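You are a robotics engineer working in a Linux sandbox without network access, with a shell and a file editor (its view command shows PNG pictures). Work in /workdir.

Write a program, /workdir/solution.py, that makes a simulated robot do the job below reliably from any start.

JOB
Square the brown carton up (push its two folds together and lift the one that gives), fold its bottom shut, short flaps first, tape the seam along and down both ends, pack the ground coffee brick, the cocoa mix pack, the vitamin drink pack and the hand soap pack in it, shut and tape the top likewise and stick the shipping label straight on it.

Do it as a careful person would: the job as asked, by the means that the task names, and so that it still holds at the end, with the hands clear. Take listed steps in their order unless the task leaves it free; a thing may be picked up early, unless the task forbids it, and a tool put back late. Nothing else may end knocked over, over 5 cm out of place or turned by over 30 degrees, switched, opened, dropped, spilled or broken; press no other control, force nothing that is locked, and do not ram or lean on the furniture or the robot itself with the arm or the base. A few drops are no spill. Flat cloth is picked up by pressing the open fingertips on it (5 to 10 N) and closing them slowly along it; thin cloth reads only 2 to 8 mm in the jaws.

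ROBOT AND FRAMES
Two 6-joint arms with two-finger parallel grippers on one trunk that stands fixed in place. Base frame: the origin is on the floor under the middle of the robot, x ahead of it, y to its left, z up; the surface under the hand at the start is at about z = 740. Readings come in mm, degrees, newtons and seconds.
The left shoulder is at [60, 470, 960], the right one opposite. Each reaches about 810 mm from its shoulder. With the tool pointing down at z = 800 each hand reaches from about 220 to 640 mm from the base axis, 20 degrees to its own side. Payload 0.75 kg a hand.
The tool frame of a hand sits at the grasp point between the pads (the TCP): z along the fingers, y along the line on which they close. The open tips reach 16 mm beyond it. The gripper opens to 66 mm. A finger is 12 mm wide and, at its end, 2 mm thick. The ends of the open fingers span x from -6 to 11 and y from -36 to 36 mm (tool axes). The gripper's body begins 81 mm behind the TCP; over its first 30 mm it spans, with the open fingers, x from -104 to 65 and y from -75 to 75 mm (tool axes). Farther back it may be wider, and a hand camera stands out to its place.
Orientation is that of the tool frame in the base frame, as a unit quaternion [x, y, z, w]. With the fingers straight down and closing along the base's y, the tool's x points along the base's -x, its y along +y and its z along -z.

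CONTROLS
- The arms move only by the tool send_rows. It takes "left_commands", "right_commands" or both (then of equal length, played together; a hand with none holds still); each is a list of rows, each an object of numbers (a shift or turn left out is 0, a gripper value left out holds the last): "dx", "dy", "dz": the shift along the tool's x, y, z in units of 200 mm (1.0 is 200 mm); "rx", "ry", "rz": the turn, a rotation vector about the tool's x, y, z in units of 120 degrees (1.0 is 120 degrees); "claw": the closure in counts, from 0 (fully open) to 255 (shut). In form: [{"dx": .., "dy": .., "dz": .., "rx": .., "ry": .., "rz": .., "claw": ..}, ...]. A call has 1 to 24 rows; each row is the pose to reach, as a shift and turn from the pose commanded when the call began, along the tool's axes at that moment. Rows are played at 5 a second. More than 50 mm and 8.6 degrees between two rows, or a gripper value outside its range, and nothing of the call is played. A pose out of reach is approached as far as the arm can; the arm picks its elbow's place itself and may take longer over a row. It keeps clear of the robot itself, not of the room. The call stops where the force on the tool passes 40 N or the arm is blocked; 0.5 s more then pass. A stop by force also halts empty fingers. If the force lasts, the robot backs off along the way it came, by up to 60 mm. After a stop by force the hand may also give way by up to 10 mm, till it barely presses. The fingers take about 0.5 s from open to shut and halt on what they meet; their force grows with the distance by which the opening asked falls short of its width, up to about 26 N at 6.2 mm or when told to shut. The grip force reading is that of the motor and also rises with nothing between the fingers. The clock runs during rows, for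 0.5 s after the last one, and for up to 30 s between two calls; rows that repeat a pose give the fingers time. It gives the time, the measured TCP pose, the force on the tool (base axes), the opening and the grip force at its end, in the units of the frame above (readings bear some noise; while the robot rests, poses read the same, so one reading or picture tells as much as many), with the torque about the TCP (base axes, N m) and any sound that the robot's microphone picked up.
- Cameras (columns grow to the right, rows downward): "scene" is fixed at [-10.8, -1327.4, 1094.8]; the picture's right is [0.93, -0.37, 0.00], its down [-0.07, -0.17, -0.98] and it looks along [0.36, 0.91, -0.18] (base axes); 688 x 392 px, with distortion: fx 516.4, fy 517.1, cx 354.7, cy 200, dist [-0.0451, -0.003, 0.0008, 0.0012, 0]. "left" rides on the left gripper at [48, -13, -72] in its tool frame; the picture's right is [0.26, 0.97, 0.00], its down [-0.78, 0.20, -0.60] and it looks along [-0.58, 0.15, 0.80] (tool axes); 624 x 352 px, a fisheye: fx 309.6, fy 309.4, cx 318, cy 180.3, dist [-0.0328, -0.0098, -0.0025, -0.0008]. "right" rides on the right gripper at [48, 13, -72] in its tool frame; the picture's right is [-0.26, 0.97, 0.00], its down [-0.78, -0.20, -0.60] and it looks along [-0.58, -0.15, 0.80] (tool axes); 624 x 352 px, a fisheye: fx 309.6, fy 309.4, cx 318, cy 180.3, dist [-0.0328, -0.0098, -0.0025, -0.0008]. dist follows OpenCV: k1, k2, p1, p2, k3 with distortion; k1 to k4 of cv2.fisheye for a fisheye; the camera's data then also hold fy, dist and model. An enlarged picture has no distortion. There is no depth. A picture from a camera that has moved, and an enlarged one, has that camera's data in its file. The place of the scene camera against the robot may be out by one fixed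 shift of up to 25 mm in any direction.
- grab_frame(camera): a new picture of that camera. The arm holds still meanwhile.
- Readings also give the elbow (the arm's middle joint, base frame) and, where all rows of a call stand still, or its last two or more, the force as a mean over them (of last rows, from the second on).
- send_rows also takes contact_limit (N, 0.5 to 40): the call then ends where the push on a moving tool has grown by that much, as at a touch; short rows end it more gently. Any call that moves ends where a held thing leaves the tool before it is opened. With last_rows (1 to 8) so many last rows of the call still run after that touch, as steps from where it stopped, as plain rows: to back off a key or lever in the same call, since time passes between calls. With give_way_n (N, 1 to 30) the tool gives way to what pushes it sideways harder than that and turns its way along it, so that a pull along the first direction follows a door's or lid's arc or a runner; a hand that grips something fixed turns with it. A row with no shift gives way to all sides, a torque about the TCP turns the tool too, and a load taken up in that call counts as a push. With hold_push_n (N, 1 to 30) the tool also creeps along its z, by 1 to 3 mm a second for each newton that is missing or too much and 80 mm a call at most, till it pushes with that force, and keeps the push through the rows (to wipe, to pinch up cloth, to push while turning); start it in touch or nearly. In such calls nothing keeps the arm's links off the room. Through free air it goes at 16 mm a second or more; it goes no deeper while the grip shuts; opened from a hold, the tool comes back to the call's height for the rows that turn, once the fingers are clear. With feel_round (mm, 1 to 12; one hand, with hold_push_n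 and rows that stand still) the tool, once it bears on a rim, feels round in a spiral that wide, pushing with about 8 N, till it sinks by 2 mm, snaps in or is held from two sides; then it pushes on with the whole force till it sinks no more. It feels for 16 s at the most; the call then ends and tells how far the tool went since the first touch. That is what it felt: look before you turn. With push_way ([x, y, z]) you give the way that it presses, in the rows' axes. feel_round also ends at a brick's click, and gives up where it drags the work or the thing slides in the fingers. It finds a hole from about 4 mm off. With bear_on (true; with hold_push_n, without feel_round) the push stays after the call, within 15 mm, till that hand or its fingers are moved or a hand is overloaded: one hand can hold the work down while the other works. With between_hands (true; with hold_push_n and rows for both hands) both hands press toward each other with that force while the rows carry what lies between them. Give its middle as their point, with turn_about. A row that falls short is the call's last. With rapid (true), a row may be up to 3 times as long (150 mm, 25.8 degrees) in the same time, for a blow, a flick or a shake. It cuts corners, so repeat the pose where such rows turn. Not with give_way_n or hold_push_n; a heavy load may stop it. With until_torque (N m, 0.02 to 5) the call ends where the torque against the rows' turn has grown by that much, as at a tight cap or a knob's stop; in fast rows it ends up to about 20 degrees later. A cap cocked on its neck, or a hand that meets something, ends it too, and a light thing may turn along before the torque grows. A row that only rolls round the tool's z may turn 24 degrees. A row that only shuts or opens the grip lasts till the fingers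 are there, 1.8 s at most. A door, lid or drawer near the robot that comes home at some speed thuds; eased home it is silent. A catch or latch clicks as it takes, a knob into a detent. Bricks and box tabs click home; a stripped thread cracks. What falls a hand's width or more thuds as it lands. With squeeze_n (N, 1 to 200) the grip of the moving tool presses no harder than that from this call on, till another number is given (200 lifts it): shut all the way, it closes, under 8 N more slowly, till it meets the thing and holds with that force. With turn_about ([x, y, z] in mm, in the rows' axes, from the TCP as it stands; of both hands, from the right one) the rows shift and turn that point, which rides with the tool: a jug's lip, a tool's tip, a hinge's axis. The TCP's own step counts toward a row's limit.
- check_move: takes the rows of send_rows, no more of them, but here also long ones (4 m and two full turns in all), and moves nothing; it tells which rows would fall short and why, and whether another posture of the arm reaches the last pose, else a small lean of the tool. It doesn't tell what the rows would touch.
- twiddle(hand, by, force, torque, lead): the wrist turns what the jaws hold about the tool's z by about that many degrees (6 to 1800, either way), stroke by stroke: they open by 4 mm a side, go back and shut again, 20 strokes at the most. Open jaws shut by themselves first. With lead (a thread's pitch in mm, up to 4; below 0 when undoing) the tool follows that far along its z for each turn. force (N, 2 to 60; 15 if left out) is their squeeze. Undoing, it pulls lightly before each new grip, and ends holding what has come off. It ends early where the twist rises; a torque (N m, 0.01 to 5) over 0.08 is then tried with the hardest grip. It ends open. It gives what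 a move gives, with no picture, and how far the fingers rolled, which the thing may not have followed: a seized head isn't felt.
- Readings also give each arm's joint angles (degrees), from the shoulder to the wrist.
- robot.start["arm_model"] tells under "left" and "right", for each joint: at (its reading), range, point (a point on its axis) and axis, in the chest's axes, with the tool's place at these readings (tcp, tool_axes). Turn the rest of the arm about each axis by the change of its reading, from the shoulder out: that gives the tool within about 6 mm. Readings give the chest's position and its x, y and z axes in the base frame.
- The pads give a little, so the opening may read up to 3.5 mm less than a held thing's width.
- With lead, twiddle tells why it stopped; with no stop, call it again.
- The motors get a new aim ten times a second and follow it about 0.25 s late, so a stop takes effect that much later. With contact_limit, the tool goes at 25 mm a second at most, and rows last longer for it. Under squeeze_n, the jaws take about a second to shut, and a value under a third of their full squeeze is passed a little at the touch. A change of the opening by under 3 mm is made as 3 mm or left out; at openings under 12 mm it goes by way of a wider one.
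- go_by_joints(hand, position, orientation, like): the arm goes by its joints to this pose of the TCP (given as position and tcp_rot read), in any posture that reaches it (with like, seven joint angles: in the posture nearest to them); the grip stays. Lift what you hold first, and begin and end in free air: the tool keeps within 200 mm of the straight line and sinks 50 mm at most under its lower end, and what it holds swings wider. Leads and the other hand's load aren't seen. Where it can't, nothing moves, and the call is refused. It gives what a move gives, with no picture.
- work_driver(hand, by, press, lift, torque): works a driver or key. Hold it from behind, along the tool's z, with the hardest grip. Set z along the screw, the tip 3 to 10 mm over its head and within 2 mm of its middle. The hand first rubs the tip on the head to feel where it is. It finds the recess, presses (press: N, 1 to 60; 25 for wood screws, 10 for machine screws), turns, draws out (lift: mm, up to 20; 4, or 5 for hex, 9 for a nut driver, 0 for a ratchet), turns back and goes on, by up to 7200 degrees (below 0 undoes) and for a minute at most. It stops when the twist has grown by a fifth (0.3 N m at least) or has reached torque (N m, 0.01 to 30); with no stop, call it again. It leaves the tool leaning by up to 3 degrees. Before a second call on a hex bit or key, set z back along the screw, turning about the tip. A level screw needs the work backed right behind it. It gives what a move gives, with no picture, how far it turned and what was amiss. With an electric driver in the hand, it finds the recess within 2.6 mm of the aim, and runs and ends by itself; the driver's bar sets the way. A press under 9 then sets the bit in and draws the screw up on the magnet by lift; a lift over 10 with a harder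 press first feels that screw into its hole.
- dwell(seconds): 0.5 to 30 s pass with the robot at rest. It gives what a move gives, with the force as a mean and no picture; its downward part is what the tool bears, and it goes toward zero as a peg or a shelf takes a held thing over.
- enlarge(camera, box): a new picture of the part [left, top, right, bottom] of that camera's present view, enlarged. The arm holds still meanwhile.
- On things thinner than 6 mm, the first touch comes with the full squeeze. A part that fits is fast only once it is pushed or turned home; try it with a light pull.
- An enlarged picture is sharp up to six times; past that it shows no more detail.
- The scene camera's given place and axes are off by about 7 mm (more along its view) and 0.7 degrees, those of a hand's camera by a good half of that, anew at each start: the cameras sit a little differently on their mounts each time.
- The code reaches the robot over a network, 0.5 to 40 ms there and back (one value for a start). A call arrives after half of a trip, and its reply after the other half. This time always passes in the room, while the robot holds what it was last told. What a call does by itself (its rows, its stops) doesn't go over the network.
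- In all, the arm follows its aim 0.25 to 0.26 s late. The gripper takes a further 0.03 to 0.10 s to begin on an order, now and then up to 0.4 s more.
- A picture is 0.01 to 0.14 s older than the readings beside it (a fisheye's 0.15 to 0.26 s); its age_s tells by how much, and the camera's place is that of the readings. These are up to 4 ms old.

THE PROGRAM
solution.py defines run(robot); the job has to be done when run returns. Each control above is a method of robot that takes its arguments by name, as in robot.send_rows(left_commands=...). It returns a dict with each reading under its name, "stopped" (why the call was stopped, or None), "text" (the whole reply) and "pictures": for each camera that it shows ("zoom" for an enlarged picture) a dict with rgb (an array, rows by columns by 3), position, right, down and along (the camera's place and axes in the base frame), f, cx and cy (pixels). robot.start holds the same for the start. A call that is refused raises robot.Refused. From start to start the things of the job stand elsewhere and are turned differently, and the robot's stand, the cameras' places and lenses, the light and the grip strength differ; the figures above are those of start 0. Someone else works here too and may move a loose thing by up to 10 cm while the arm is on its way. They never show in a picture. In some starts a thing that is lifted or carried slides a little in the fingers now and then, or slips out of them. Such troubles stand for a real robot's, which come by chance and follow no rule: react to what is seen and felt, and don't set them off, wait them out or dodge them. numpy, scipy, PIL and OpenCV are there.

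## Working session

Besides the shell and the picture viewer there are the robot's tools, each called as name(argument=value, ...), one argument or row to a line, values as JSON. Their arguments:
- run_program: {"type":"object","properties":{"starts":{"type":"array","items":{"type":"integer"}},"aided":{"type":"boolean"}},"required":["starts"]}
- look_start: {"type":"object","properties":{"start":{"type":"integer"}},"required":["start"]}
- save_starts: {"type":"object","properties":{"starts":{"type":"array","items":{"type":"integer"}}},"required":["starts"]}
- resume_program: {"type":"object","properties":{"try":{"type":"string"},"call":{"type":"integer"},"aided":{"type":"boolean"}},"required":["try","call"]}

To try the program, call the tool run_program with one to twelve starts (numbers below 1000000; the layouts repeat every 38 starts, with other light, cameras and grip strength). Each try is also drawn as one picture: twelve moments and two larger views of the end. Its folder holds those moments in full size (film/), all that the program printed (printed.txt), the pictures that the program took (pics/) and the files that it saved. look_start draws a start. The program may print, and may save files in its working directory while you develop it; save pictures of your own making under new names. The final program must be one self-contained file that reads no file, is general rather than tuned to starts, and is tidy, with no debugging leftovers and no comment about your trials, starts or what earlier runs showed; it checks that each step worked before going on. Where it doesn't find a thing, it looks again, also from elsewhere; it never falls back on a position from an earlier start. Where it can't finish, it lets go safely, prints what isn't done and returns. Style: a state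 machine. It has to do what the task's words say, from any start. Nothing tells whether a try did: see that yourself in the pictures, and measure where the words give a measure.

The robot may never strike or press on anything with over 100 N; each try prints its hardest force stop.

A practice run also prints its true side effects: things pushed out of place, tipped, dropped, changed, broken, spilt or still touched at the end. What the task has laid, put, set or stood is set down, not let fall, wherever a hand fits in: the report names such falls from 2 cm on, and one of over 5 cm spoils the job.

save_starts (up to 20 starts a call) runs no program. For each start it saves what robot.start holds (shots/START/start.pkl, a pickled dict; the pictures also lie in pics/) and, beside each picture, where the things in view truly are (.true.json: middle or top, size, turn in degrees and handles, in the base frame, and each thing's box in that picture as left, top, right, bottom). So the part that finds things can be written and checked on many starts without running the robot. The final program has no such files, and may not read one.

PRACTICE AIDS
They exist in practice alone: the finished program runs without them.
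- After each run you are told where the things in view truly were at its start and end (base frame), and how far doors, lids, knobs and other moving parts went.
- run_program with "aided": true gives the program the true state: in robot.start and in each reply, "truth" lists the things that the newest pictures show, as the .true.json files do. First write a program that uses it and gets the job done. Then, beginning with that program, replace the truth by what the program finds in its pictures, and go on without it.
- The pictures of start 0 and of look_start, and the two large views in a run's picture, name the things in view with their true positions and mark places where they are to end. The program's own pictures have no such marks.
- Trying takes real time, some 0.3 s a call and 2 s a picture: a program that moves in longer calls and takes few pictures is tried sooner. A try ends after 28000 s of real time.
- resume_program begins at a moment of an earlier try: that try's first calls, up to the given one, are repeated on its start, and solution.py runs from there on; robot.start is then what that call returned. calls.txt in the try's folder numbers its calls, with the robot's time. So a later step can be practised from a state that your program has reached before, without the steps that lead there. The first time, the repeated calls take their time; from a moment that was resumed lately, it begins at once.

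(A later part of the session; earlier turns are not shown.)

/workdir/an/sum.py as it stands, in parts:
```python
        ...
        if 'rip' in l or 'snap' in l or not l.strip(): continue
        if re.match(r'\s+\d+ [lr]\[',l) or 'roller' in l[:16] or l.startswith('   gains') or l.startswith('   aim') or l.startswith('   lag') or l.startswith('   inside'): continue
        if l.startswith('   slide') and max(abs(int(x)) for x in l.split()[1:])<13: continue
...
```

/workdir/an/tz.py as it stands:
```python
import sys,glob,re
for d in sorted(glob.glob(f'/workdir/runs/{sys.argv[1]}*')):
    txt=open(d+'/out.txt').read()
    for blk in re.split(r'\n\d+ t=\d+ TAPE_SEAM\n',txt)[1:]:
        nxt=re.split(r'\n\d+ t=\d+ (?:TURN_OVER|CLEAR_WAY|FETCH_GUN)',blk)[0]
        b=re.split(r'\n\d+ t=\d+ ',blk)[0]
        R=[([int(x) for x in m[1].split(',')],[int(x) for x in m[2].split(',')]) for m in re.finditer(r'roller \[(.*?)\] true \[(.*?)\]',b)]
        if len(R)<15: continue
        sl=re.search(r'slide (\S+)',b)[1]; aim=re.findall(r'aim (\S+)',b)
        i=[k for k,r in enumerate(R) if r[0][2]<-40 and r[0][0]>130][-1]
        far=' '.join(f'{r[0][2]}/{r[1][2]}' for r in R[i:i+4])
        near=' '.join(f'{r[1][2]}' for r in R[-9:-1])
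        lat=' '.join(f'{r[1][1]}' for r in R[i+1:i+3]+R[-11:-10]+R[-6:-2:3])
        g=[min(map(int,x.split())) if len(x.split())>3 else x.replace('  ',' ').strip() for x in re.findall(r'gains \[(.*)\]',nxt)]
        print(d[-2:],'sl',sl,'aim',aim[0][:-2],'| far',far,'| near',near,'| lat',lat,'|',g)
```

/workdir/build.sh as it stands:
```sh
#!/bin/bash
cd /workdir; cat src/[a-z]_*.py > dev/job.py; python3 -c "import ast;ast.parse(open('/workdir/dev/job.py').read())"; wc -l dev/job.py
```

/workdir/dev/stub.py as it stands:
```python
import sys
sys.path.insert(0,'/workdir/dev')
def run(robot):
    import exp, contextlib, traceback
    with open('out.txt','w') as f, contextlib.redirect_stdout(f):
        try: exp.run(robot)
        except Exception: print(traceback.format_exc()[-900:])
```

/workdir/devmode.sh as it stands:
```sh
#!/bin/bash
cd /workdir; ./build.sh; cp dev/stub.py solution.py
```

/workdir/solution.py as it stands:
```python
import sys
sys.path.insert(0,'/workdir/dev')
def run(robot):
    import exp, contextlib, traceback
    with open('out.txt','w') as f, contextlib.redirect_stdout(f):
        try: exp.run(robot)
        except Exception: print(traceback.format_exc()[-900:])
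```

```bash
cd /workdir && for d in runs/09[2-9]* runs/1[0-2]*; do [ -f $d/out.txt ] && grep -q "^0 t=0" $d/out.txt && grep -q "SQUARE_UP" $d/out.txt && echo -n "${d#runs/}:$(grep -c ' t=.* SQUARE_UP' $d/out.txt) "; done; echo; grep -c "did not open" runs/115*/printed.txt; cat > dev/cfg.py <<'E'
STOP=('CHECK_SQUARE','RECOVER'); TRACE=('SQUARE_UP',); HELP=False; START=13; PICS=None; FINE=0
E
./devmode.sh
```

```text
092_start0:1 092_start1:1 092_start2:2 092_start4:1 092_start5:1 092_start6:1 092_start7:1 092_start8:1 096_start1:1 096_start10:1 096_start11:1 096_start12:1 096_start2:1 096_start3:1 096_start5:1 096_start9:1 110_start13:1 110_start14:1 110_start15:1 110_start16:2 110_start17:1 110_start18:1 110_start19:1 110_start43:1 116_start40:1 116_start41:1 116_start42:1 116_start44:1 116_start45:1 116_start46:1 116_start47:6 116_start48:1 122_start49:1 122_start50:1 122_start51:3 122_start52:1 122_start53:1 122_start54:1 122_start55:1 122_start56:1 
runs/115_start38/printed.txt:0
runs/115_start39/printed.txt:0
runs/115_start40/printed.txt:0
runs/115_start41/printed.txt:0
2868 dev/job.py
```

resume_program(
  try="122_start51",
  call=144,
  aided=true,
)

```text
start 51: the program ran to its end; ended at 308 s after 25 calls; force stops 0; side effects: none; picture: runs/123_start51/film.png
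truly, at the start (base frame, mm): brown carton middle [380.0, -203.0, 742.0], turned 23.0 degrees; ground coffee brick middle [338.0, 23.0, 760.0], turned 2.0 degrees; brown carton inside top [398.0, -244.0, 818.0], turned 23.0 degrees; cocoa mix pack middle [322.0, 152.0, 758.0], turned -155.0 degrees; vitamin drink pack middle [494.0, 144.0, 755.0], turned 96.0 degrees; hand soap pack middle [437.0, 304.0, 755.0], turned -178.0 degrees; shipping label middle [603.0, 86.0, 815.0], turned -110.0 degrees; brown carton left bottom flap middle [381.0, -295.0, 748.0], turned to 0.0 degrees (shut 90.0, open 0.0); brown carton front bottom flap middle [415.0, -285.0, 742.0], turned to 0.0 degrees (shut 90.0, open 0.0); brown carton left wall middle [348.0, -217.0, 748.0], turned to 2.0 degrees (shut 90.0, open 0.0); brown carton back bottom flap middle [553.0, -226.0, 751.0], turned to 0.0 degrees (shut 90.0, open 0.0); brown carton back wall middle [518.0, -144.0, 751.0], turned to 178.0 degrees (shut 90.0, open 0.0); brown carton left top flap middle [315.0, -138.0, 748.0], turned to 0.0 degrees (shut 90.0, open 0.0); brown carton back top flap middle [484.0, -63.0, 751.0], turned to 0.0 degrees (shut 90.0, open 0.0); brown carton front top flap middle [346.0, -121.0, 742.0], turned to 0.0 degrees (shut 90.0, open 0.0); brown carton right bottom flap middle [584.0, -209.0, 744.0], turned to -0.0 degrees (shut 90.0, open 0.0)
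truly, at the end (base frame, mm): brown carton middle [360.0, -129.0, 742.0], turned -86.0 degrees; ground coffee brick middle [556.0, 340.0, 760.0], turned -30.0 degrees; brown carton inside top [315.0, -133.0, 818.0], turned -86.0 degrees; cocoa mix pack middle [317.0, 359.0, 758.0], turned -179.0 degrees; vitamin drink pack middle [524.0, 237.0, 755.0], turned -179.0 degrees; hand soap pack middle [437.0, 304.0, 755.0], turned -178.0 degrees; shipping label middle [603.0, 86.0, 815.0], turned -110.0 degrees; brown carton back wall middle [362.0, -161.0, 892.0], turned to 102.5 degrees (shut 90.0, open 0.0); brown carton right wall middle [369.0, -257.0, 817.0], turned to 77.5 degrees (shut 90.0, open 0.0); brown carton back top flap middle [451.0, -155.0, 892.0], turned to 0.4 degrees (shut 90.0, open 0.0); brown carton right top flap middle [454.0, -250.0, 816.0], turned to -0.0 degrees (shut 90.0, open 0.0); brown carton back bottom flap middle [274.0, -168.0, 892.0], turned to 0.4 degrees (shut 90.0, open 0.0); brown carton right bottom flap middle [285.0, -263.0, 816.0], turned to -0.0 degrees (shut 90.0, open 0.0); brown carton front top flap middle [448.0, -122.0, 742.0], turned to 0.1 degrees (shut 90.0, open 0.0); brown carton front bottom flap middle [271.0, -136.0, 742.0], turned to 0.1 degrees (shut 90.0, open 0.0); brown carton left wall middle [352.0, -34.0, 817.0], turned to 77.5 degrees (shut 90.0, open 0.0)
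truly, parts that move: brown carton left bottom flap turns from 90 (shut) to 0 (open) degrees: 0 at the start, 0 to 0 on the way, 0 at the end; brown carton front bottom flap turns from 90 (shut) to 0 (open) degrees: 0 at the start, 0 to 0.2 on the way, 0.1 at the end; brown carton left wall turns from 90 (shut) to 0 (open) degrees: 2 at the start, 2 to 135 on the way, 77.5 at the end; brown carton back bottom flap turns from 90 (shut) to 0 (open) degrees: 0 at the start, 0 to 0.6 on the way, 0.4 at the end; brown carton back wall turns from 90 (shut) to 0 (open) degrees: 178 at the start, 45 to 178 on the way, 102.5 at the end; brown carton left top flap turns from 90 (shut) to 0 (open) degrees: 0 at the start, 0 to 0.4 on the way, 0.3 at the end; brown carton back top flap turns from 90 (shut) to 0 (open) degrees: 0 at the start, 0 to 0.6 on the way, 0.4 at the end; brown carton front top flap turns from 90 (shut) to 0 (open) degrees: 0 at the start, 0 to 0.2 on the way, 0.1 at the end
```

```bash
cd /workdir && cat > dev/cfg.py <<'E'
STOP=(); TRACE=('TAPE_SEAM',); HELP=False; START=3; PICS=None; FINE=0
E
./devmode.sh; sed -i "s/l.startswith('   lag')/l.startswith('   lag') or l.startswith('   refit')/" an/sum.py; sed -i 's/max(abs(int(x)) for x in e\[1\].split(.,.))>9/max(abs(int(x)) for x in e[1].split(","))>12/' an/sum.py
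```

```text
2868 dev/job.py
```

run_program(
  starts=[57,76,77,78,79,80,81,82],
  aided=true,
)

```text
start 57: the program ran to its end; ended at 1380 s after 784 calls; force stops 0; side effects: none; picture: runs/124_start57/film.png
truly, at the start (base frame, mm): brown carton middle [470.0, -85.0, 742.0], turned -90.0 degrees; ground coffee brick middle [341.0, 121.0, 760.0], turned 0.0 degrees; brown carton inside top [425.0, -85.0, 818.0], turned -90.0 degrees; cocoa mix pack middle [356.0, 246.0, 758.0], turned -80.0 degrees; vitamin drink pack middle [490.0, 235.0, 755.0], turned 71.0 degrees; hand soap pack middle [603.0, 275.0, 755.0], turned -60.0 degrees; shipping label middle [595.0, 150.0, 815.0], turned -90.0 degrees; brown carton front bottom flap middle [381.0, -85.0, 742.0], turned to 0.0 degrees (shut 90.0, open 0.0); brown carton left bottom flap middle [385.0, -50.0, 748.0], turned to 0.0 degrees (shut 90.0, open 0.0); brown carton back bottom flap middle [381.0, -235.0, 751.0], turned to 0.0 degrees (shut 90.0, open 0.0); brown carton left wall middle [470.0, -50.0, 748.0], turned to 2.0 degrees (shut 90.0, open 0.0); brown carton right bottom flap middle [385.0, -270.0, 744.0], turned to -0.0 degrees (shut 90.0, open 0.0); brown carton back wall middle [470.0, -235.0, 751.0], turned to 178.0 degrees (shut 90.0, open 0.0); brown carton right wall middle [470.0, -270.0, 744.0], turned to 2.0 degrees (shut 90.0, open 0.0); brown carton left top flap middle [555.0, -50.0, 748.0], turned to 0.0 degrees (shut 90.0, open 0.0); brown carton front top flap middle [559.0, -85.0, 742.0], turned to 0.0 degrees (shut 90.0, open 0.0)
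truly, at the end (base frame, mm): brown carton middle [406.0, 15.0, 792.0], turned -17.0 degrees; shipping label middle [399.0, -22.0, 845.0], turned -106.0 degrees; red tape gun middle [487.0, -476.0, 769.0], turned 10.0 degrees; brown carton back top flap middle [378.0, -97.0, 843.0], turned to 89.9 degrees (shut 90.0, open 0.0); brown carton back wall middle [367.0, -133.0, 792.0], turned to 92.4 degrees (shut 90.0, open 0.0); brown carton right top flap middle [457.0, -82.0, 839.0], turned to 90.0 degrees (shut 90.0, open 0.0); brown carton right wall middle [494.0, -91.0, 792.0], turned to 87.6 degrees (shut 90.0, open 0.0); brown carton front top flap middle [395.0, -21.0, 843.0], turned to 90.3 degrees (shut 90.0, open 0.0); label feeder middle [621.0, 150.0, 777.0], turned -90.0 degrees; brown carton left top flap middle [316.0, -36.0, 839.0], turned to 90.0 degrees (shut 90.0, open 0.0); brown carton back bottom flap middle [378.0, -97.0, 742.0], turned to 90.0 degrees (shut 90.0, open 0.0)
truly, parts that move: brown carton front bottom flap turns from 90 (shut) to 0 (open) degrees: 0 at the start, -54.5 to 90.3 on the way, 90 at the end; brown carton left bottom flap turns from 90 (shut) to 0 (open) degrees: 0 at the start, 0 to 128.7 on the way, 89.7 at the end; brown carton back bottom flap turns from 90 (shut) to 0 (open) degrees: 0 at the start, -54.5 to 90.6 on the way, 90 at the end; brown carton left wall turns from 90 (shut) to 0 (open) degrees: 2 at the start, 2 to 135 on the way, 87.6 at the end; brown carton right bottom flap turns from 90 (shut) to 0 (open) degrees: -0 at the start, -0 to 128.3 on the way, 89.7 at the end; brown carton back wall turns from 90 (shut) to 0 (open) degrees: 178 at the start, 45 to 178 on the way, 92.4 at the end; brown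 carton right wall turns from 90 (shut) to 0 (open) degrees: 2 at the start, 2 to 135 on the way, 87.6 at the end; brown carton left top flap turns from 90 (shut) to 0 (open) degrees: 0 at the start, 0 to 131.5 on the way, 90 at the end

start 76: the program ran to its end; ended at 1545 s after 908 calls; force stops 0; side effects: none; picture: runs/124_start76/film.png
truly, at the start (base frame, mm): brown carton middle [420.0, -235.0, 742.0], turned -90.0 degrees; ground coffee brick middle [357.0, -82.0, 760.0], turned -180.0 degrees; brown carton inside top [375.0, -235.0, 818.0], turned -90.0 degrees; cocoa mix pack middle [340.0, 152.0, 758.0], turned -61.0 degrees; vitamin drink pack middle [445.0, -30.0, 755.0], turned -90.0 degrees; hand soap pack middle [308.0, 38.0, 755.0], turned -145.0 degrees; shipping label middle [545.0, 0.0, 815.0], turned -90.0 degrees; brown carton back wall middle [420.0, -385.0, 751.0], turned to 178.0 degrees (shut 90.0, open 0.0); brown carton back top flap middle [509.0, -385.0, 751.0], turned to 0.0 degrees (shut 90.0, open 0.0); brown carton back bottom flap middle [331.0, -385.0, 751.0], turned to 0.0 degrees (shut 90.0, open 0.0); brown carton right wall middle [420.0, -420.0, 744.0], turned to 2.0 degrees (shut 90.0, open 0.0); brown carton left wall middle [420.0, -200.0, 748.0], turned to 2.0 degrees (shut 90.0, open 0.0); brown carton front top flap middle [509.0, -235.0, 742.0], turned to 0.0 degrees (shut 90.0, open 0.0); brown carton front bottom flap middle [331.0, -235.0, 742.0], turned to 0.0 degrees (shut 90.0, open 0.0); brown carton right top flap middle [505.0, -420.0, 744.0], turned to -0.0 degrees (shut 90.0, open 0.0); brown carton right bottom flap middle [335.0, -420.0, 744.0], turned to -0.0 degrees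 (shut 90.0, open 0.0)
truly, at the end (base frame, mm): brown carton middle [409.0, -95.0, 792.0], turned -20.0 degrees; shipping label middle [404.0, -130.0, 845.0], turned -110.0 degrees; brown carton back top flap middle [375.0, -206.0, 843.0], turned to 90.0 degrees (shut 90.0, open 0.0); brown carton right top flap middle [454.0, -195.0, 839.0], turned to 90.0 degrees (shut 90.0, open 0.0); brown carton back wall middle [362.0, -241.0, 792.0], turned to 92.5 degrees (shut 90.0, open 0.0); brown carton right wall middle [490.0, -207.0, 792.0], turned to 87.5 degrees (shut 90.0, open 0.0); brown carton front top flap middle [396.0, -131.0, 843.0], turned to 90.3 degrees (shut 90.0, open 0.0); brown carton left top flap middle [317.0, -141.0, 839.0], turned to 90.0 degrees (shut 90.0, open 0.0); red tape gun middle [438.0, -627.0, 769.0], turned 12.0 degrees; brown carton back bottom flap middle [375.0, -206.0, 742.0], turned to 90.0 degrees (shut 90.0, open 0.0); brown carton left wall middle [280.0, -130.0, 792.0], turned to 87.5 degrees (shut 90.0, open 0.0); brown carton front bottom flap middle [396.0, -131.0, 742.0], turned to 90.0 degrees (shut 90.0, open 0.0)
truly, parts that move: brown carton back wall turns from 90 (shut) to 0 (open) degrees: 178 at the start, 45 to 178 on the way, 92.5 at the end; brown carton back top flap turns from 90 (shut) to 0 (open) degrees: 0 at the start, -63.4 to 90.3 on the way, 90 at the end; brown carton back bottom flap turns from 90 (shut) to 0 (open) degrees: 0 at the start, -66.6 to 90.6 on the way, 90 at the end; brown carton right wall turns from 90 (shut) to 0 (open) degrees: 2 at the start, 2 to 135 on the way, 87.5 at the end; brown carton left wall turns from 90 (shut) to 0 (open) degrees: 2 at the start, 2 to 135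 on the way, 87.5 at the end; brown carton front top flap turns from 90 (shut) to 0 (open) degrees: 0 at the start, -63 to 90.3 on the way, 90.3 at the end; brown carton front bottom flap turns from 90 (shut) to 0 (open) degrees: 0 at the start, -66.3 to 90.3 on the way, 90 at the end; brown carton right top flap turns from 90 (shut) to 0 (open) degrees: -0 at the start, -0 to 129 on the way, 90 at the end

start 77: the program ran to its end; ended at 1423 s after 814 calls; force stops 0; side effects: vitamin drink pack was let fall 2 cm into its place; picture: runs/124_start77/film.png
truly, at the start (base frame, mm): brown carton middle [376.0, -158.0, 742.0], turned -96.0 degrees; ground coffee brick middle [384.0, 50.0, 760.0], turned -168.0 degrees; brown carton inside top [331.0, -153.0, 818.0], turned -96.0 degrees; cocoa mix pack middle [295.0, 154.0, 758.0], turned 106.0 degrees; vitamin drink pack middle [415.0, 155.0, 755.0], turned 139.0 degrees; hand soap pack middle [520.0, 242.0, 755.0], turned 55.0 degrees; shipping label middle [534.0, 83.0, 815.0], turned -103.0 degrees; brown carton left wall middle [379.0, -123.0, 748.0], turned to 2.0 degrees (shut 90.0, open 0.0); brown carton left bottom flap middle [295.0, -114.0, 748.0], turned to 0.0 degrees (shut 90.0, open 0.0); brown carton front bottom flap middle [287.0, -148.0, 742.0], turned to 0.0 degrees (shut 90.0, open 0.0); brown carton left top flap middle [464.0, -132.0, 748.0], turned to 0.0 degrees (shut 90.0, open 0.0); brown carton back wall middle [360.0, -307.0, 751.0], turned to 178.0 degrees (shut 90.0, open 0.0); brown carton front top flap middle [464.0, -167.0, 742.0], turned to 0.0 degrees (shut 90.0, open 0.0); brown carton back bottom flap middle [272.0, -298.0, 751.0], turned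 to 0.0 degrees (shut 90.0, open 0.0); brown carton back top flap middle [448.0, -316.0, 751.0], turned to 0.0 degrees (shut 90.0, open 0.0); label feeder middle [560.0, 78.0, 777.0], turned -103.0 degrees
truly, at the end (base frame, mm): brown carton middle [381.0, 5.0, 792.0], turned -17.0 degrees; shipping label middle [375.0, -32.0, 845.0], turned -107.0 degrees; brown carton back top flap middle [353.0, -107.0, 843.0], turned to 89.9 degrees (shut 90.0, open 0.0); brown carton right top flap middle [431.0, -92.0, 839.0], turned to 90.0 degrees (shut 90.0, open 0.0); brown carton back wall middle [342.0, -144.0, 792.0], turned to 92.4 degrees (shut 90.0, open 0.0); red tape gun middle [682.0, -484.0, 786.0], turned 66.0 degrees; brown carton right wall middle [468.0, -102.0, 792.0], turned to 87.6 degrees (shut 90.0, open 0.0); brown carton front top flap middle [369.0, -31.0, 843.0], turned to 90.3 degrees (shut 90.0, open 0.0); brown carton left top flap middle [291.0, -47.0, 839.0], turned to 90.0 degrees (shut 90.0, open 0.0); brown carton back bottom flap middle [353.0, -107.0, 742.0], turned to 90.0 degrees (shut 90.0, open 0.0)
truly, parts that move: brown carton left wall turns from 90 (shut) to 0 (open) degrees: 2 at the start, 2 to 135 on the way, 87.6 at the end; brown carton left bottom flap turns from 90 (shut) to 0 (open) degrees: 0 at the start, 0 to 136.1 on the way, 89.7 at the end; brown carton front bottom flap turns from 90 (shut) to 0 (open) degrees: 0 at the start, -68.1 to 90.3 on the way, 90 at the end; brown carton left top flap turns from 90 (shut) to 0 (open) degrees: 0 at the start, 0 to 132 on the way, 90 at the end; brown carton back wall turns from 90 (shut) to 0 (open) degrees: 178 at the start, 45 to 178 on the way, 92.4 at the end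; brown carton front top flap turns from 90 (shut) to 0 (open) degrees: 0 at the start, -66.8 to 90.3 on the way, 90.3 at the end; brown carton back bottom flap turns from 90 (shut) to 0 (open) degrees: 0 at the start, -67.8 to 90.8 on the way, 90 at the end; brown carton back top flap turns from 90 (shut) to 0 (open) degrees: 0 at the start, -68.2 to 90.5 on the way, 89.9 at the end

start 78: the program ran to its end; ended at 1502 s after 850 calls; force stops 0; side effects: none; picture: runs/124_start78/film.png
truly, at the start (base frame, mm): brown carton middle [406.0, -326.0, 742.0], turned -102.0 degrees; ground coffee brick middle [336.0, -91.0, 760.0], turned 156.0 degrees; brown carton inside top [363.0, -316.0, 818.0], turned -102.0 degrees; cocoa mix pack middle [331.0, 96.0, 758.0], turned -79.0 degrees; vitamin drink pack middle [446.0, -118.0, 755.0], turned -96.0 degrees; hand soap pack middle [454.0, 99.0, 755.0], turned -102.0 degrees; shipping label middle [537.0, -42.0, 815.0], turned -95.0 degrees; label feeder middle [563.0, -44.0, 777.0], turned -95.0 degrees; brown carton left bottom flap middle [331.0, -273.0, 748.0], turned to 0.0 degrees (shut 90.0, open 0.0); brown carton front bottom flap middle [320.0, -307.0, 742.0], turned to 0.0 degrees (shut 90.0, open 0.0); brown carton left wall middle [414.0, -291.0, 748.0], turned to 2.0 degrees (shut 90.0, open 0.0); brown carton back bottom flap middle [288.0, -453.0, 751.0], turned to 0.0 degrees (shut 90.0, open 0.0); brown carton back wall middle [375.0, -472.0, 751.0], turned to 178.0 degrees (shut 90.0, open 0.0); brown carton left top flap middle [497.0, -309.0, 748.0], turned to 0.0 degrees (shut 90.0, open 0.0); brown carton front top flap middle [493.0, -345.0, 742.0], turned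 to 0.0 degrees (shut 90.0, open 0.0); brown carton right bottom flap middle [284.0, -489.0, 744.0], turned to -0.0 degrees (shut 90.0, open 0.0)
truly, at the end (base frame, mm): brown carton middle [390.0, -135.0, 792.0], turned -28.0 degrees; shipping label middle [377.0, -169.0, 845.0], turned -118.0 degrees; brown carton right top flap middle [421.0, -240.0, 839.0], turned to 90.0 degrees (shut 90.0, open 0.0); brown carton back top flap middle [342.0, -240.0, 843.0], turned to 89.9 degrees (shut 90.0, open 0.0); brown carton right wall middle [456.0, -257.0, 792.0], turned to 87.6 degrees (shut 90.0, open 0.0); brown carton back wall middle [324.0, -274.0, 792.0], turned to 92.4 degrees (shut 90.0, open 0.0); brown carton front top flap middle [372.0, -169.0, 843.0], turned to 90.3 degrees (shut 90.0, open 0.0); carton leaflet middle [697.0, -427.0, 873.0], turned -86.0 degrees; brown carton back bottom flap middle [342.0, -240.0, 742.0], turned to 90.0 degrees (shut 90.0, open 0.0); brown carton front bottom flap middle [372.0, -169.0, 742.0], turned to 90.0 degrees (shut 90.0, open 0.0); brown carton left wall middle [258.0, -152.0, 792.0], turned to 87.6 degrees (shut 90.0, open 0.0); red tape gun middle [378.0, -713.0, 769.0], turned -9.0 degrees
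truly, parts that move: brown carton left bottom flap turns from 90 (shut) to 0 (open) degrees: 0 at the start, 0 to 130.6 on the way, 89.7 at the end; brown carton front bottom flap turns from 90 (shut) to 0 (open) degrees: 0 at the start, -50.4 to 90.3 on the way, 90 at the end; brown carton left wall turns from 90 (shut) to 0 (open) degrees: 2 at the start, 2 to 135 on the way, 87.6 at the end; brown carton back bottom flap turns from 90 (shut) to 0 (open) degrees: 0 at the start, -52.6 to 90.7 on the way, 90 at the end; brown carton back wall turns from 90 (shut) to 0 (open) degrees: 178 at the start, 45 to 178 on the way, 92.4 at the end; brown carton left top flap turns from 90 (shut) to 0 (open) degrees: 0 at the start, 0 to 131 on the way, 90 at the end; brown carton front top flap turns from 90 (shut) to 0 (open) degrees: 0 at the start, -63.3 to 90.3 on the way, 90.3 at the end; brown carton right bottom flap turns from 90 (shut) to 0 (open) degrees: -0 at the start, -0 to 133.4 on the way, 89.7 at the end

start 79: the program ran to its end; ended at 1599 s after 921 calls; force stops 0; side effects: none; picture: runs/124_start79/film.png
truly, at the start (base frame, mm): brown carton middle [420.0, -185.0, 742.0], turned -90.0 degrees; ground coffee brick middle [315.0, 70.0, 760.0], turned 140.0 degrees; brown carton inside top [375.0, -185.0, 818.0], turned -90.0 degrees; cocoa mix pack middle [320.0, 167.0, 758.0], turned -4.0 degrees; vitamin drink pack middle [447.0, -21.0, 755.0], turned -7.0 degrees; hand soap pack middle [457.0, 192.0, 755.0], turned -129.0 degrees; shipping label middle [545.0, 50.0, 815.0], turned -90.0 degrees; brown carton front bottom flap middle [331.0, -185.0, 742.0], turned to 0.0 degrees (shut 90.0, open 0.0); brown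 carton left bottom flap middle [335.0, -150.0, 748.0], turned to 0.0 degrees (shut 90.0, open 0.0); brown carton back bottom flap middle [331.0, -335.0, 751.0], turned to 0.0 degrees (shut 90.0, open 0.0); brown carton left wall middle [420.0, -150.0, 748.0], turned to 2.0 degrees (shut 90.0, open 0.0); brown carton back wall middle [420.0, -335.0, 751.0], turned to 178.0 degrees (shut 90.0, open 0.0); brown carton right bottom flap middle [335.0, -370.0, 744.0], turned to -0.0 degrees (shut 90.0, open 0.0); brown carton right wall middle [420.0, -370.0, 744.0], turned to 2.0 degrees (shut 90.0, open 0.0); brown carton left top flap middle [505.0, -150.0, 748.0], turned to 0.0 degrees (shut 90.0, open 0.0); brown carton front top flap middle [509.0, -185.0, 742.0], turned to 0.0 degrees (shut 90.0, open 0.0)
truly, at the end (base frame, mm): brown carton middle [401.0, -70.0, 792.0], turned -19.0 degrees; shipping label middle [395.0, -107.0, 845.0], turned -108.0 degrees; brown carton back top flap middle [369.0, -181.0, 843.0], turned to 89.9 degrees (shut 90.0, open 0.0); brown carton right top flap middle [448.0, -168.0, 839.0], turned to 90.0 degrees (shut 90.0, open 0.0); brown carton back wall middle [357.0, -217.0, 792.0], turned to 92.4 degrees (shut 90.0, open 0.0); red tape gun middle [441.0, -576.0, 769.0], turned 9.0 degrees; brown carton right wall middle [485.0, -180.0, 792.0], turned to 87.6 degrees (shut 90.0, open 0.0); brown carton front top flap middle [389.0, -106.0, 843.0], turned to 90.3 degrees (shut 90.0, open 0.0); brown carton back bottom flap middle [369.0, -181.0, 742.0], turned to 90.0 degrees (shut 90.0, open 0.0); brown carton left wall middle [273.0, -107.0, 792.0], turned to 87.6 degrees (shut 90.0, open 0.0); brown carton front bottom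 flap middle [389.0, -106.0, 742.0], turned to 90.0 degrees (shut 90.0, open 0.0)
truly, parts that move: brown carton front bottom flap turns from 90 (shut) to 0 (open) degrees: 0 at the start, -66.6 to 90.3 on the way, 90 at the end; brown carton left bottom flap turns from 90 (shut) to 0 (open) degrees: 0 at the start, 0 to 127.7 on the way, 89.7 at the end; brown carton back bottom flap turns from 90 (shut) to 0 (open) degrees: 0 at the start, -66.3 to 90.7 on the way, 90 at the end; brown carton left wall turns from 90 (shut) to 0 (open) degrees: 2 at the start, 2 to 135.1 on the way, 87.6 at the end; brown carton back wall turns from 90 (shut) to 0 (open) degrees: 178 at the start, 45 to 178 on the way, 92.4 at the end; brown carton right bottom flap turns from 90 (shut) to 0 (open) degrees: -0 at the start, -0 to 130.9 on the way, 89.7 at the end; brown carton right wall turns from 90 (shut) to 0 (open) degrees: 2 at the start, 2 to 135.1 on the way, 87.6 at the end; brown carton left top flap turns from 90 (shut) to 0 (open) degrees: 0 at the start, 0 to 134.5 on the way, 90 at the end

start 80: the program ran to its end; ended at 1393 s after 784 calls; force stops 0; side effects: none; picture: runs/124_start80/film.png
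truly, at the start (base frame, mm): brown carton middle [328.0, -158.0, 742.0], turned -72.0 degrees; ground coffee brick middle [342.0, 27.0, 760.0], turned -19.0 degrees; brown carton inside top [285.0, -172.0, 818.0], turned -72.0 degrees; cocoa mix pack middle [216.0, 130.0, 758.0], turned -87.0 degrees; vitamin drink pack middle [326.0, 227.0, 755.0], turned 149.0 degrees; hand soap pack middle [417.0, 125.0, 755.0], turned -6.0 degrees; shipping label middle [542.0, 40.0, 815.0], turned -83.0 degrees; brown carton left top flap middle [398.0, -98.0, 748.0], turned to 0.0 degrees (shut 90.0, open 0.0); label feeder middle [568.0, 43.0, 777.0], turned -83.0 degrees; brown carton left wall middle [317.0, -124.0, 748.0], turned to 2.0 degrees (shut 90.0, open 0.0); brown carton back wall middle [374.0, -300.0, 751.0], turned to 178.0 degrees (shut 90.0, open 0.0); brown carton front top flap middle [412.0, -130.0, 742.0], turned to 0.0 degrees (shut 90.0, open 0.0); brown carton back top flap middle [459.0, -273.0, 751.0], turned to 0.0 degrees (shut 90.0, open 0.0); brown carton back bottom flap middle [290.0, -328.0, 751.0], turned to 0.0 degrees (shut 90.0, open 0.0); brown carton right wall middle [385.0, -334.0, 744.0], turned to 2.0 degrees (shut 90.0, open 0.0); brown carton front bottom flap middle [243.0, -185.0, 742.0], turned to 0.0 degrees (shut 90.0, open 0.0)
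truly, at the end (base frame, mm): brown carton middle [393.0, -89.0, 792.0], turned -19.0 degrees; shipping label middle [387.0, -125.0, 846.0], turned -108.0 degrees; brown carton back top flap middle [361.0, -200.0, 843.0], turned to 90.0 degrees (shut 90.0, open 0.0); brown carton right top flap middle [440.0, -188.0, 839.0], turned to 90.0 degrees (shut 90.0, open 0.0); red tape gun middle [430.0, -492.0, 769.0], turned 15.0 degrees; brown carton back wall middle [349.0, -236.0, 792.0], turned to 92.4 degrees (shut 90.0, open 0.0); brown carton right wall middle [476.0, -199.0, 792.0], turned to 87.6 degrees (shut 90.0, open 0.0); brown carton front top flap middle [380.0, -125.0, 843.0], turned to 90.3 degrees (shut 90.0, open 0.0); brown carton back bottom flap middle [361.0, -200.0, 742.0], turned to 90.0 degrees (shut 90.0, open 0.0); brown carton left wall middle [265.0, -127.0, 792.0], turned to 87.6 degrees (shut 90.0, open 0.0); brown carton front bottom flap middle [380.0, -125.0, 742.0], turned to 90.0 degrees (shut 90.0, open 0.0)
truly, parts that move: brown carton left top flap turns from 90 (shut) to 0 (open) degrees: 0 at the start, 0 to 128 on the way, 90 at the end; brown carton left wall turns from 90 (shut) to 0 (open) degrees: 2 at the start, 2 to 135 on the way, 87.6 at the end; brown carton back wall turns from 90 (shut) to 0 (open) degrees: 178 at the start, 45 to 178 on the way, 92.4 at the end; brown carton front top flap turns from 90 (shut) to 0 (open) degrees: 0 at the start, -67.3 to 90.3 on the way, 90.3 at the end; brown carton back top flap turns from 90 (shut) to 0 (open) degrees: 0 at the start, -67.3 to 90.3 on the way, 90 at the end; brown carton back bottom flap turns from 90 (shut) to 0 (open) degrees: 0 at the start, -65.8 to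 90.7 on the way, 90 at the end; brown carton right wall turns from 90 (shut) to 0 (open) degrees: 2 at the start, 2 to 135 on the way, 87.6 at the end; brown carton front bottom flap turns from 90 (shut) to 0 (open) degrees: 0 at the start, -66.3 to 90.3 on the way, 90 at the end

start 81: the program ran to its end; ended at 1357 s after 772 calls; force stops 0; side effects: none; picture: runs/124_start81/film.png
truly, at the start (base frame, mm): brown carton middle [414.0, -76.0, 742.0], turned -67.0 degrees; ground coffee brick middle [351.0, 153.0, 760.0], turned 85.0 degrees; brown carton inside top [373.0, -93.0, 818.0], turned -67.0 degrees; cocoa mix pack middle [387.0, 307.0, 758.0], turned 129.0 degrees; vitamin drink pack middle [478.0, 152.0, 755.0], turned 86.0 degrees; hand soap pack middle [585.0, 290.0, 755.0], turned -43.0 degrees; shipping label middle [643.0, 143.0, 815.0], turned -72.0 degrees; brown carton left bottom flap middle [322.0, -76.0, 748.0], turned to 0.0 degrees (shut 90.0, open 0.0); brown carton front bottom flap middle [332.0, -110.0, 742.0], turned to 0.0 degrees (shut 90.0, open 0.0); brown carton left wall middle [400.0, -44.0, 748.0], turned to 2.0 degrees (shut 90.0, open 0.0); brown carton back bottom flap middle [390.0, -249.0, 751.0], turned to 0.0 degrees (shut 90.0, open 0.0); brown carton back wall middle [472.0, -214.0, 751.0], turned to 178.0 degrees (shut 90.0, open 0.0); brown carton right bottom flap middle [407.0, -279.0, 744.0], turned to -0.0 degrees (shut 90.0, open 0.0); brown carton left top flap middle [478.0, -11.0, 748.0], turned to 0.0 degrees (shut 90.0, open 0.0); brown carton front top flap middle [496.0, -42.0, 742.0], turned to 0.0 degrees (shut 90.0, open 0.0); brown carton right wall middle [485.0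, -247.0, 744.0], turned to 2.0 degrees (shut 90.0, open 0.0)
truly, at the end (base frame, mm): brown carton middle [410.0, 2.0, 792.0], turned -17.0 degrees; shipping label middle [406.0, -35.0, 845.0], turned -108.0 degrees; red tape gun middle [504.0, -520.0, 769.0], turned 21.0 degrees; brown carton back top flap middle [381.0, -110.0, 843.0], turned to 89.9 degrees (shut 90.0, open 0.0); brown carton back wall middle [370.0, -146.0, 792.0], turned to 92.4 degrees (shut 90.0, open 0.0); brown carton right top flap middle [460.0, -95.0, 839.0], turned to 90.0 degrees (shut 90.0, open 0.0); brown carton right wall middle [497.0, -105.0, 792.0], turned to 87.6 degrees (shut 90.0, open 0.0); brown carton front top flap middle [398.0, -34.0, 843.0], turned to 90.3 degrees (shut 90.0, open 0.0); brown carton left top flap middle [320.0, -49.0, 839.0], turned to 90.0 degrees (shut 90.0, open 0.0); brown carton back bottom flap middle [381.0, -110.0, 742.0], turned to 90.0 degrees (shut 90.0, open 0.0)
truly, parts that move: brown carton left bottom flap turns from 90 (shut) to 0 (open) degrees: 0 at the start, 0 to 133.2 on the way, 89.7 at the end; brown carton front bottom flap turns from 90 (shut) to 0 (open) degrees: 0 at the start, -53.7 to 90.3 on the way, 90 at the end; brown carton left wall turns from 90 (shut) to 0 (open) degrees: 2 at the start, 2 to 135 on the way, 87.6 at the end; brown carton back bottom flap turns from 90 (shut) to 0 (open) degrees: 0 at the start, -53.7 to 90.7 on the way, 90 at the end; brown carton back wall turns from 90 (shut) to 0 (open) degrees: 178 at the start, 45 to 178 on the way, 92.4 at the end; brown carton right bottom flap turns from 90 (shut) to 0 (open) degrees: -0 at the start, -0 to 129.8 on the way, 89.7 at the end; brown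 carton left top flap turns from 90 (shut) to 0 (open) degrees: 0 at the start, 0 to 130.4 on the way, 90 at the end; brown carton front top flap turns from 90 (shut) to 0 (open) degrees: 0 at the start, -67.6 to 90.3 on the way, 90.3 at the end

start 82: the program ran to its end; ended at 1881 s after 1109 calls; force stops 0; side effects: none; picture: runs/124_start82/film.png
truly, at the start (base frame, mm): brown carton middle [450.0, -263.0, 742.0], turned -78.0 degrees; ground coffee brick middle [326.0, -60.0, 760.0], turned 19.0 degrees; brown carton inside top [406.0, -272.0, 818.0], turned -78.0 degrees; cocoa mix pack middle [316.0, 46.0, 758.0], turned -158.0 degrees; vitamin drink pack middle [435.0, 65.0, 755.0], turned 141.0 degrees; hand soap pack middle [317.0, 169.0, 755.0], turned 8.0 degrees; shipping label middle [589.0, -33.0, 815.0], turned -122.0 degrees; brown carton left bottom flap middle [359.0, -246.0, 748.0], turned to 0.0 degrees (shut 90.0, open 0.0); brown carton front bottom flap middle [363.0, -281.0, 742.0], turned to 0.0 degrees (shut 90.0, open 0.0); brown carton left wall middle [442.0, -228.0, 748.0], turned to 2.0 degrees (shut 90.0, open 0.0); brown carton left top flap middle [525.0, -211.0, 748.0], turned to 0.0 degrees (shut 90.0, open 0.0); brown carton back bottom flap middle [394.0, -428.0, 751.0], turned to 0.0 degrees (shut 90.0, open 0.0); brown carton front top flap middle [536.0, -244.0, 742.0], turned to 0.0 degrees (shut 90.0, open 0.0); brown carton back wall middle [481.0, -409.0, 751.0], turned to 178.0 degrees (shut 90.0, open 0.0); brown carton right bottom flap middle [405.0, -461.0, 744.0], turned to -0.0 degrees (shut 90.0, open 0.0); brown carton right wall middle [488.0, -444.0, 744.0], turned to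 2.0 degrees (shut 90.0, open 0.0)
truly, at the end (base frame, mm): brown carton middle [388.0, -32.0, 792.0], turned -16.0 degrees; shipping label middle [385.0, -69.0, 845.0], turned -106.0 degrees; brown carton back top flap middle [361.0, -145.0, 843.0], turned to 89.9 degrees (shut 90.0, open 0.0); brown carton right top flap middle [440.0, -128.0, 839.0], turned to 90.0 degrees (shut 90.0, open 0.0); brown carton back wall middle [351.0, -182.0, 792.0], turned to 92.1 degrees (shut 90.0, open 0.0); brown carton right wall middle [477.0, -138.0, 792.0], turned to 87.9 degrees (shut 90.0, open 0.0); brown carton front top flap middle [377.0, -69.0, 843.0], turned to 90.3 degrees (shut 90.0, open 0.0); brown carton left top flap middle [299.0, -86.0, 839.0], turned to 90.0 degrees (shut 90.0, open 0.0); red tape gun middle [525.0, -652.0, 769.0], turned 8.0 degrees; brown carton back bottom flap middle [361.0, -145.0, 742.0], turned to 90.0 degrees (shut 90.0, open 0.0)
truly, parts that move: brown carton left bottom flap turns from 90 (shut) to 0 (open) degrees: 0 at the start, 0 to 131.9 on the way, 89.7 at the end; brown carton front bottom flap turns from 90 (shut) to 0 (open) degrees: 0 at the start, -65.7 to 90.3 on the way, 90 at the end; brown carton left wall turns from 90 (shut) to 0 (open) degrees: 2 at the start, 2 to 135 on the way, 87.9 at the end; brown carton left top flap turns from 90 (shut) to 0 (open) degrees: 0 at the start, 0 to 127.8 on the way, 90 at the end; brown carton back bottom flap turns from 90 (shut) to 0 (open) degrees: 0 at the start, -67.2 to 90.7 on the way, 90 at the end; brown carton front top flap turns from 90 (shut) to 0 (open) degrees: 0 at the start, -63.2 to 90.3 on the way, 90.3 at the end; brown carton back wall turns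 from 90 (shut) to 0 (open) degrees: 178 at the start, 45 to 178 on the way, 92.1 at the end; brown carton right bottom flap turns from 90 (shut) to 0 (open) degrees: -0 at the start, -0 to 138.1 on the way, 89.7 at the end
```

```bash
cd /workdir; python3 an/sum.py 124; python3 an/tz.py 124 | head -60
```

```text
== 124_start57 calls 761 t 1346 make_room5 slide_car3 square_up1 fold_shor6 tape_seam2 turn_over1 fetch_pac4 recover1 clear_way1
  [40 t=88 MAKE_ROOM]
  43 see ground BAD 0/56 by [0,0,0] err[-64,-35,-3]
  [683 t=1206 PUT_GUN_BACK]
  ! 685 heard: thud
  ! 685 stopped in row 23 (right hand): the held thing left the tool; the commanded pose is now the measured one
  PUT_GUN_BACK: stopped in row 23 (right hand): the held thing left the tool; the commanded pose is now the measured one
  [729 t=1286 CLEAR_WAY]
  739 see label  BAD 24/60 by [-3,-4,4] err[0,-6,-1]
  [761 t=1346 PRESS_LABEL]
  The job is done.
== 124_start76 calls 885 t 1508 make_room6 slide_car4 square_up1 fold_shor6 tape_seam2 turn_over1 fetch_pac6 recover1 clear_way3
  [167 t=280 SLIDE_CARTON]
  170 see carton BAD 11/100 by [-5,9,1,0,0,0,0,0] err[30,-24,-76]
  [487 t=873 FETCH_PACK]
  ! 496 stopped in row 6 (left hand): the held thing left the tool; the commanded pose is now the measured one
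  FETCH_PACK: stopped in row 6 (left hand): the held thing left the tool; the commanded pose is now the measured one
  [512 t=906 FETCH_PACK]
  518 see cocoa  BAD 0/48 by [0,0,0] err[-62,32,0]
  [783 t=1347 PUT_GUN_BACK]
  slide 13 -7
  [885 t=1508 PRESS_LABEL]
  The job is done.
== 124_start77 calls 791 t 1388 make_room4 slide_car4 square_up1 fold_shor6 tape_seam2 turn_over1 fetch_pac5 recover2 clear_way1
  [447 t=804 FETCH_PACK]
  ! 454 stopped in row 6 (left hand): the held thing left the tool; the commanded pose is now the measured one
  FETCH_PACK: stopped in row 6 (left hand): the held thing left the tool; the commanded pose is now the measured one
  [717 t=1252 PUT_GUN_BACK]
  ! 719 heard: thud
  ! 719 stopped in row 16 (right hand): the held thing left the tool; the commanded pose is now the measured one
  PUT_GUN_BACK: stopped in row 16 (right hand): the held thing left the tool; the commanded pose is now the measured one
  [725 t=1270 PUT_GUN_BACK]
  the tape gun is not to be seen
  [791 t=1388 PRESS_LABEL]
  The job is done.
== 124_start78 calls 827 t 1467 make_room6 slide_car3 square_up1 fold_shor6 tape_seam2 turn_over1 fetch_pac4 clear_way3
  [75 t=139 MAKE_ROOM]
  94 see ground BAD 20/47 by [2,0,1,0,0,0] err[-3,3,0]
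  [827 t=1467 PRESS_LABEL]
  The job is done.
== 124_start79 calls 898 t 1562 make_room6 recover2 slide_car3 square_up1 fold_shor6 tape_seam3 turn_over1 fetch_pac4 clear_way2
  [57 t=116 MAKE_ROOM]
  ! 68 stopped in row 5 (left hand): the held thing left the tool; the commanded pose is now the measured one
  MAKE_ROOM: stopped in row 5 (left hand): the held thing left the tool; the commanded pose is now the measured one
  [303 t=529 TAPE_SEAM]
  slide 14 -4
  [351 t=620 PUT_GUN_BACK]
  slide 17 -7
  [677 t=1192 TAPE_SEAM]
  ! 680 heard: thud
  ! 680 stopped in row 4 (right hand): the held thing left the tool; the commanded pose is now the measured one
  TAPE_SEAM: stopped in row 4 (right hand): the held thing left the tool; the commanded pose is now the measured one
  [898 t=1562 PRESS_LABEL]
  The job is done.
== 124_start80 calls 761 t 1357 make_room5 slide_car3 square_up1 fold_shor6 tape_seam2 turn_over1 fetch_pac4 clear_way2
  [761 t=1357 PRESS_LABEL]
  The job is done.
== 124_start81 calls 749 t 1321 make_room3 slide_car5 square_up1 fold_shor6 tape_seam2 turn_over1 fetch_pac4 clear_way2
  [749 t=1321 PRESS_LABEL]
  The job is done.
== 124_start82 calls 1086 t 1847 make_room6 slide_car3 square_up1 fold_shor6 tape_seam4 turn_over1 fetch_pac5 recover1 clear_way2
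  [376 t=652 CHECK_TAPE]
  The tape has a gap at the near end
  [678 t=1168 STOW_PACK]
  ! 686 stopped in row 5 (left hand): the held thing left the tool; the commanded pose is now the measured one
  STOW_PACK: stopped in row 5 (left hand): the held thing left the tool; the commanded pose is now the measured one
  [907 t=1556 CHECK_TAPE]
  The tape has a gap at the near end
  [1086 t=1847 PRESS_LABEL]
  The job is done.
57 sl 0 aim 24 | far -47/-46 -47/-53 -10/-17 -44/-50 | near -14 -15 -22 -26 -62 -24 -65 -56 | lat 4 1 0 -13 -18 | ['49 53 54', '31 29 28', 7, 12]
57 sl -1 aim 23 | far -48/-45 -47/-49 -11/-13 -44/-45 | near 2 -4 -9 -17 -54 -17 -57 -52 | lat 11 8 3 0 -1 | ['50 50 47', '31 28 29', 10]
76 sl -1 aim 28 | far -46/-49 -46/-54 -9/-18 -44/-52 | near 13 -40 -10 -11 -46 -7 -46 -48 | lat 1 2 -6 4 3 | ['24 47 37', '34 29 28', 8, 25]
76 sl 0 aim 23 | far -47/-48 -46/-51 -10/-15 -45/-50 | near -9 -9 -15 -22 -58 -18 -57 -56 | lat 7 7 -1 -6 -9 | ['41 55 53', '41 38 42', 11]
77 sl -1 aim 27 | far -47/-48 -46/-53 -10/-18 -47/-55 | near -8 -7 -16 -20 -56 -16 -56 -52 | lat 1 3 -1 -9 -16 | ['25 35 50', '42 37 37', 4, 11]
77 sl -1 aim 24 | far -47/-48 -47/-53 -10/-18 -44/-52 | near 5 -2 -9 -17 -54 -14 -56 -52 | lat 7 7 2 -7 -14 | ['63 60 59', '47 46 43', 12]
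78 sl -1 aim 26 | far -49/-53 -48/-59 -11/-23 -44/-55 | near 4 -1 -7 -14 -51 -13 -52 -51 | lat -3 -1 0 -10 -14 | ['24 30 32', '60 56 58', 11]
78 sl -1 aim 26 | far -48/-47 -49/-51 -11/-14 -45/-48 | near -9 -8 -15 -19 -54 -15 -57 -53 | lat 5 8 -1 -4 -9 | ['18 49 55', '64 63 59', 16]
79 sl 14 aim -40 | far -49/-54 -45/-54 -7/-16 -45/-54 | near -8 -9 -19 -21 -58 -14 -58 -51 | lat -2 -4 -1 -1 -3 | ['19 23 41', '46 41 43', 7, 21]
79 sl 2 aim 0 | far -46/-46 -43/-48 -5/-10 -42/-47 | near -13 -15 -21 -27 -62 -22 -65 -57 | lat 7 8 -2 4 -4 | ['54 53 53', '49 46 52', 8, 18]
80 sl 3 aim 0 | far -47/-46 -47/-51 -11/-16 -45/-49 | near -10 -9 -16 -19 -54 -17 -57 -53 | lat 1 1 -3 -7 -7 | ['32 25 20', '49 50 53', 13]
80 sl 4 aim -5 | far -50/-49 -47/-51 -12/-16 -44/-49 | near -2 -7 -15 -18 -53 -15 -55 -54 | lat 8 8 -2 -2 -2 | ['55 57 57', '65 59 59', 14]
81 sl 0 aim 26 | far -47/-47 -47/-52 -10/-17 -45/-51 | near -9 -13 -20 -22 -60 -20 -61 -52 | lat 5 3 -2 -11 -15 | ['57 56 61', '26 26 25', 11]
81 sl -1 aim 27 | far -46/-46 -45/-49 -8/-13 -43/-48 | near 0 -6 -12 -19 -55 -18 -56 -51 | lat 6 5 -2 -9 -16 | ['60 57 55', '30 27 27', 15]
82 sl 5 aim -33 | far -48/-49 -48/-54 -7/-13 -47/-52 | near -60 -62 -30 -24 -61 -19 -62 -54 | lat -1 2 -5 10 0 | ['23 20 19', '42 38 2', '58 56 1', 8, 24]
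82 sl 6 aim -31 | far -49/-49 -49/-55 -9/-14 -48/-54 | near -55 -56 -24 -20 -56 -16 -57 -50 | lat -6 -6 -11 10 8 | ['24 20 18', '40 37 35', 7, 23]
82 sl 6 aim -31 | far -48/-47 -49/-54 -12/-17 -46/-52 | near -56 -52 -23 -21 -55 -15 -57 -55 | lat 2 2 -6 14 14 | ['45 51 54', '43 1 14', '62 1 21', 12]
82 sl 5 aim -35 | far -47/-47 -47/-52 -12/-17 -45/-51 | near 5 0 -7 -17 -52 -11 -54 -50 | lat -1 0 0 -5 -7 | ['50 54 56', '42 37 41', 7, 23]
```

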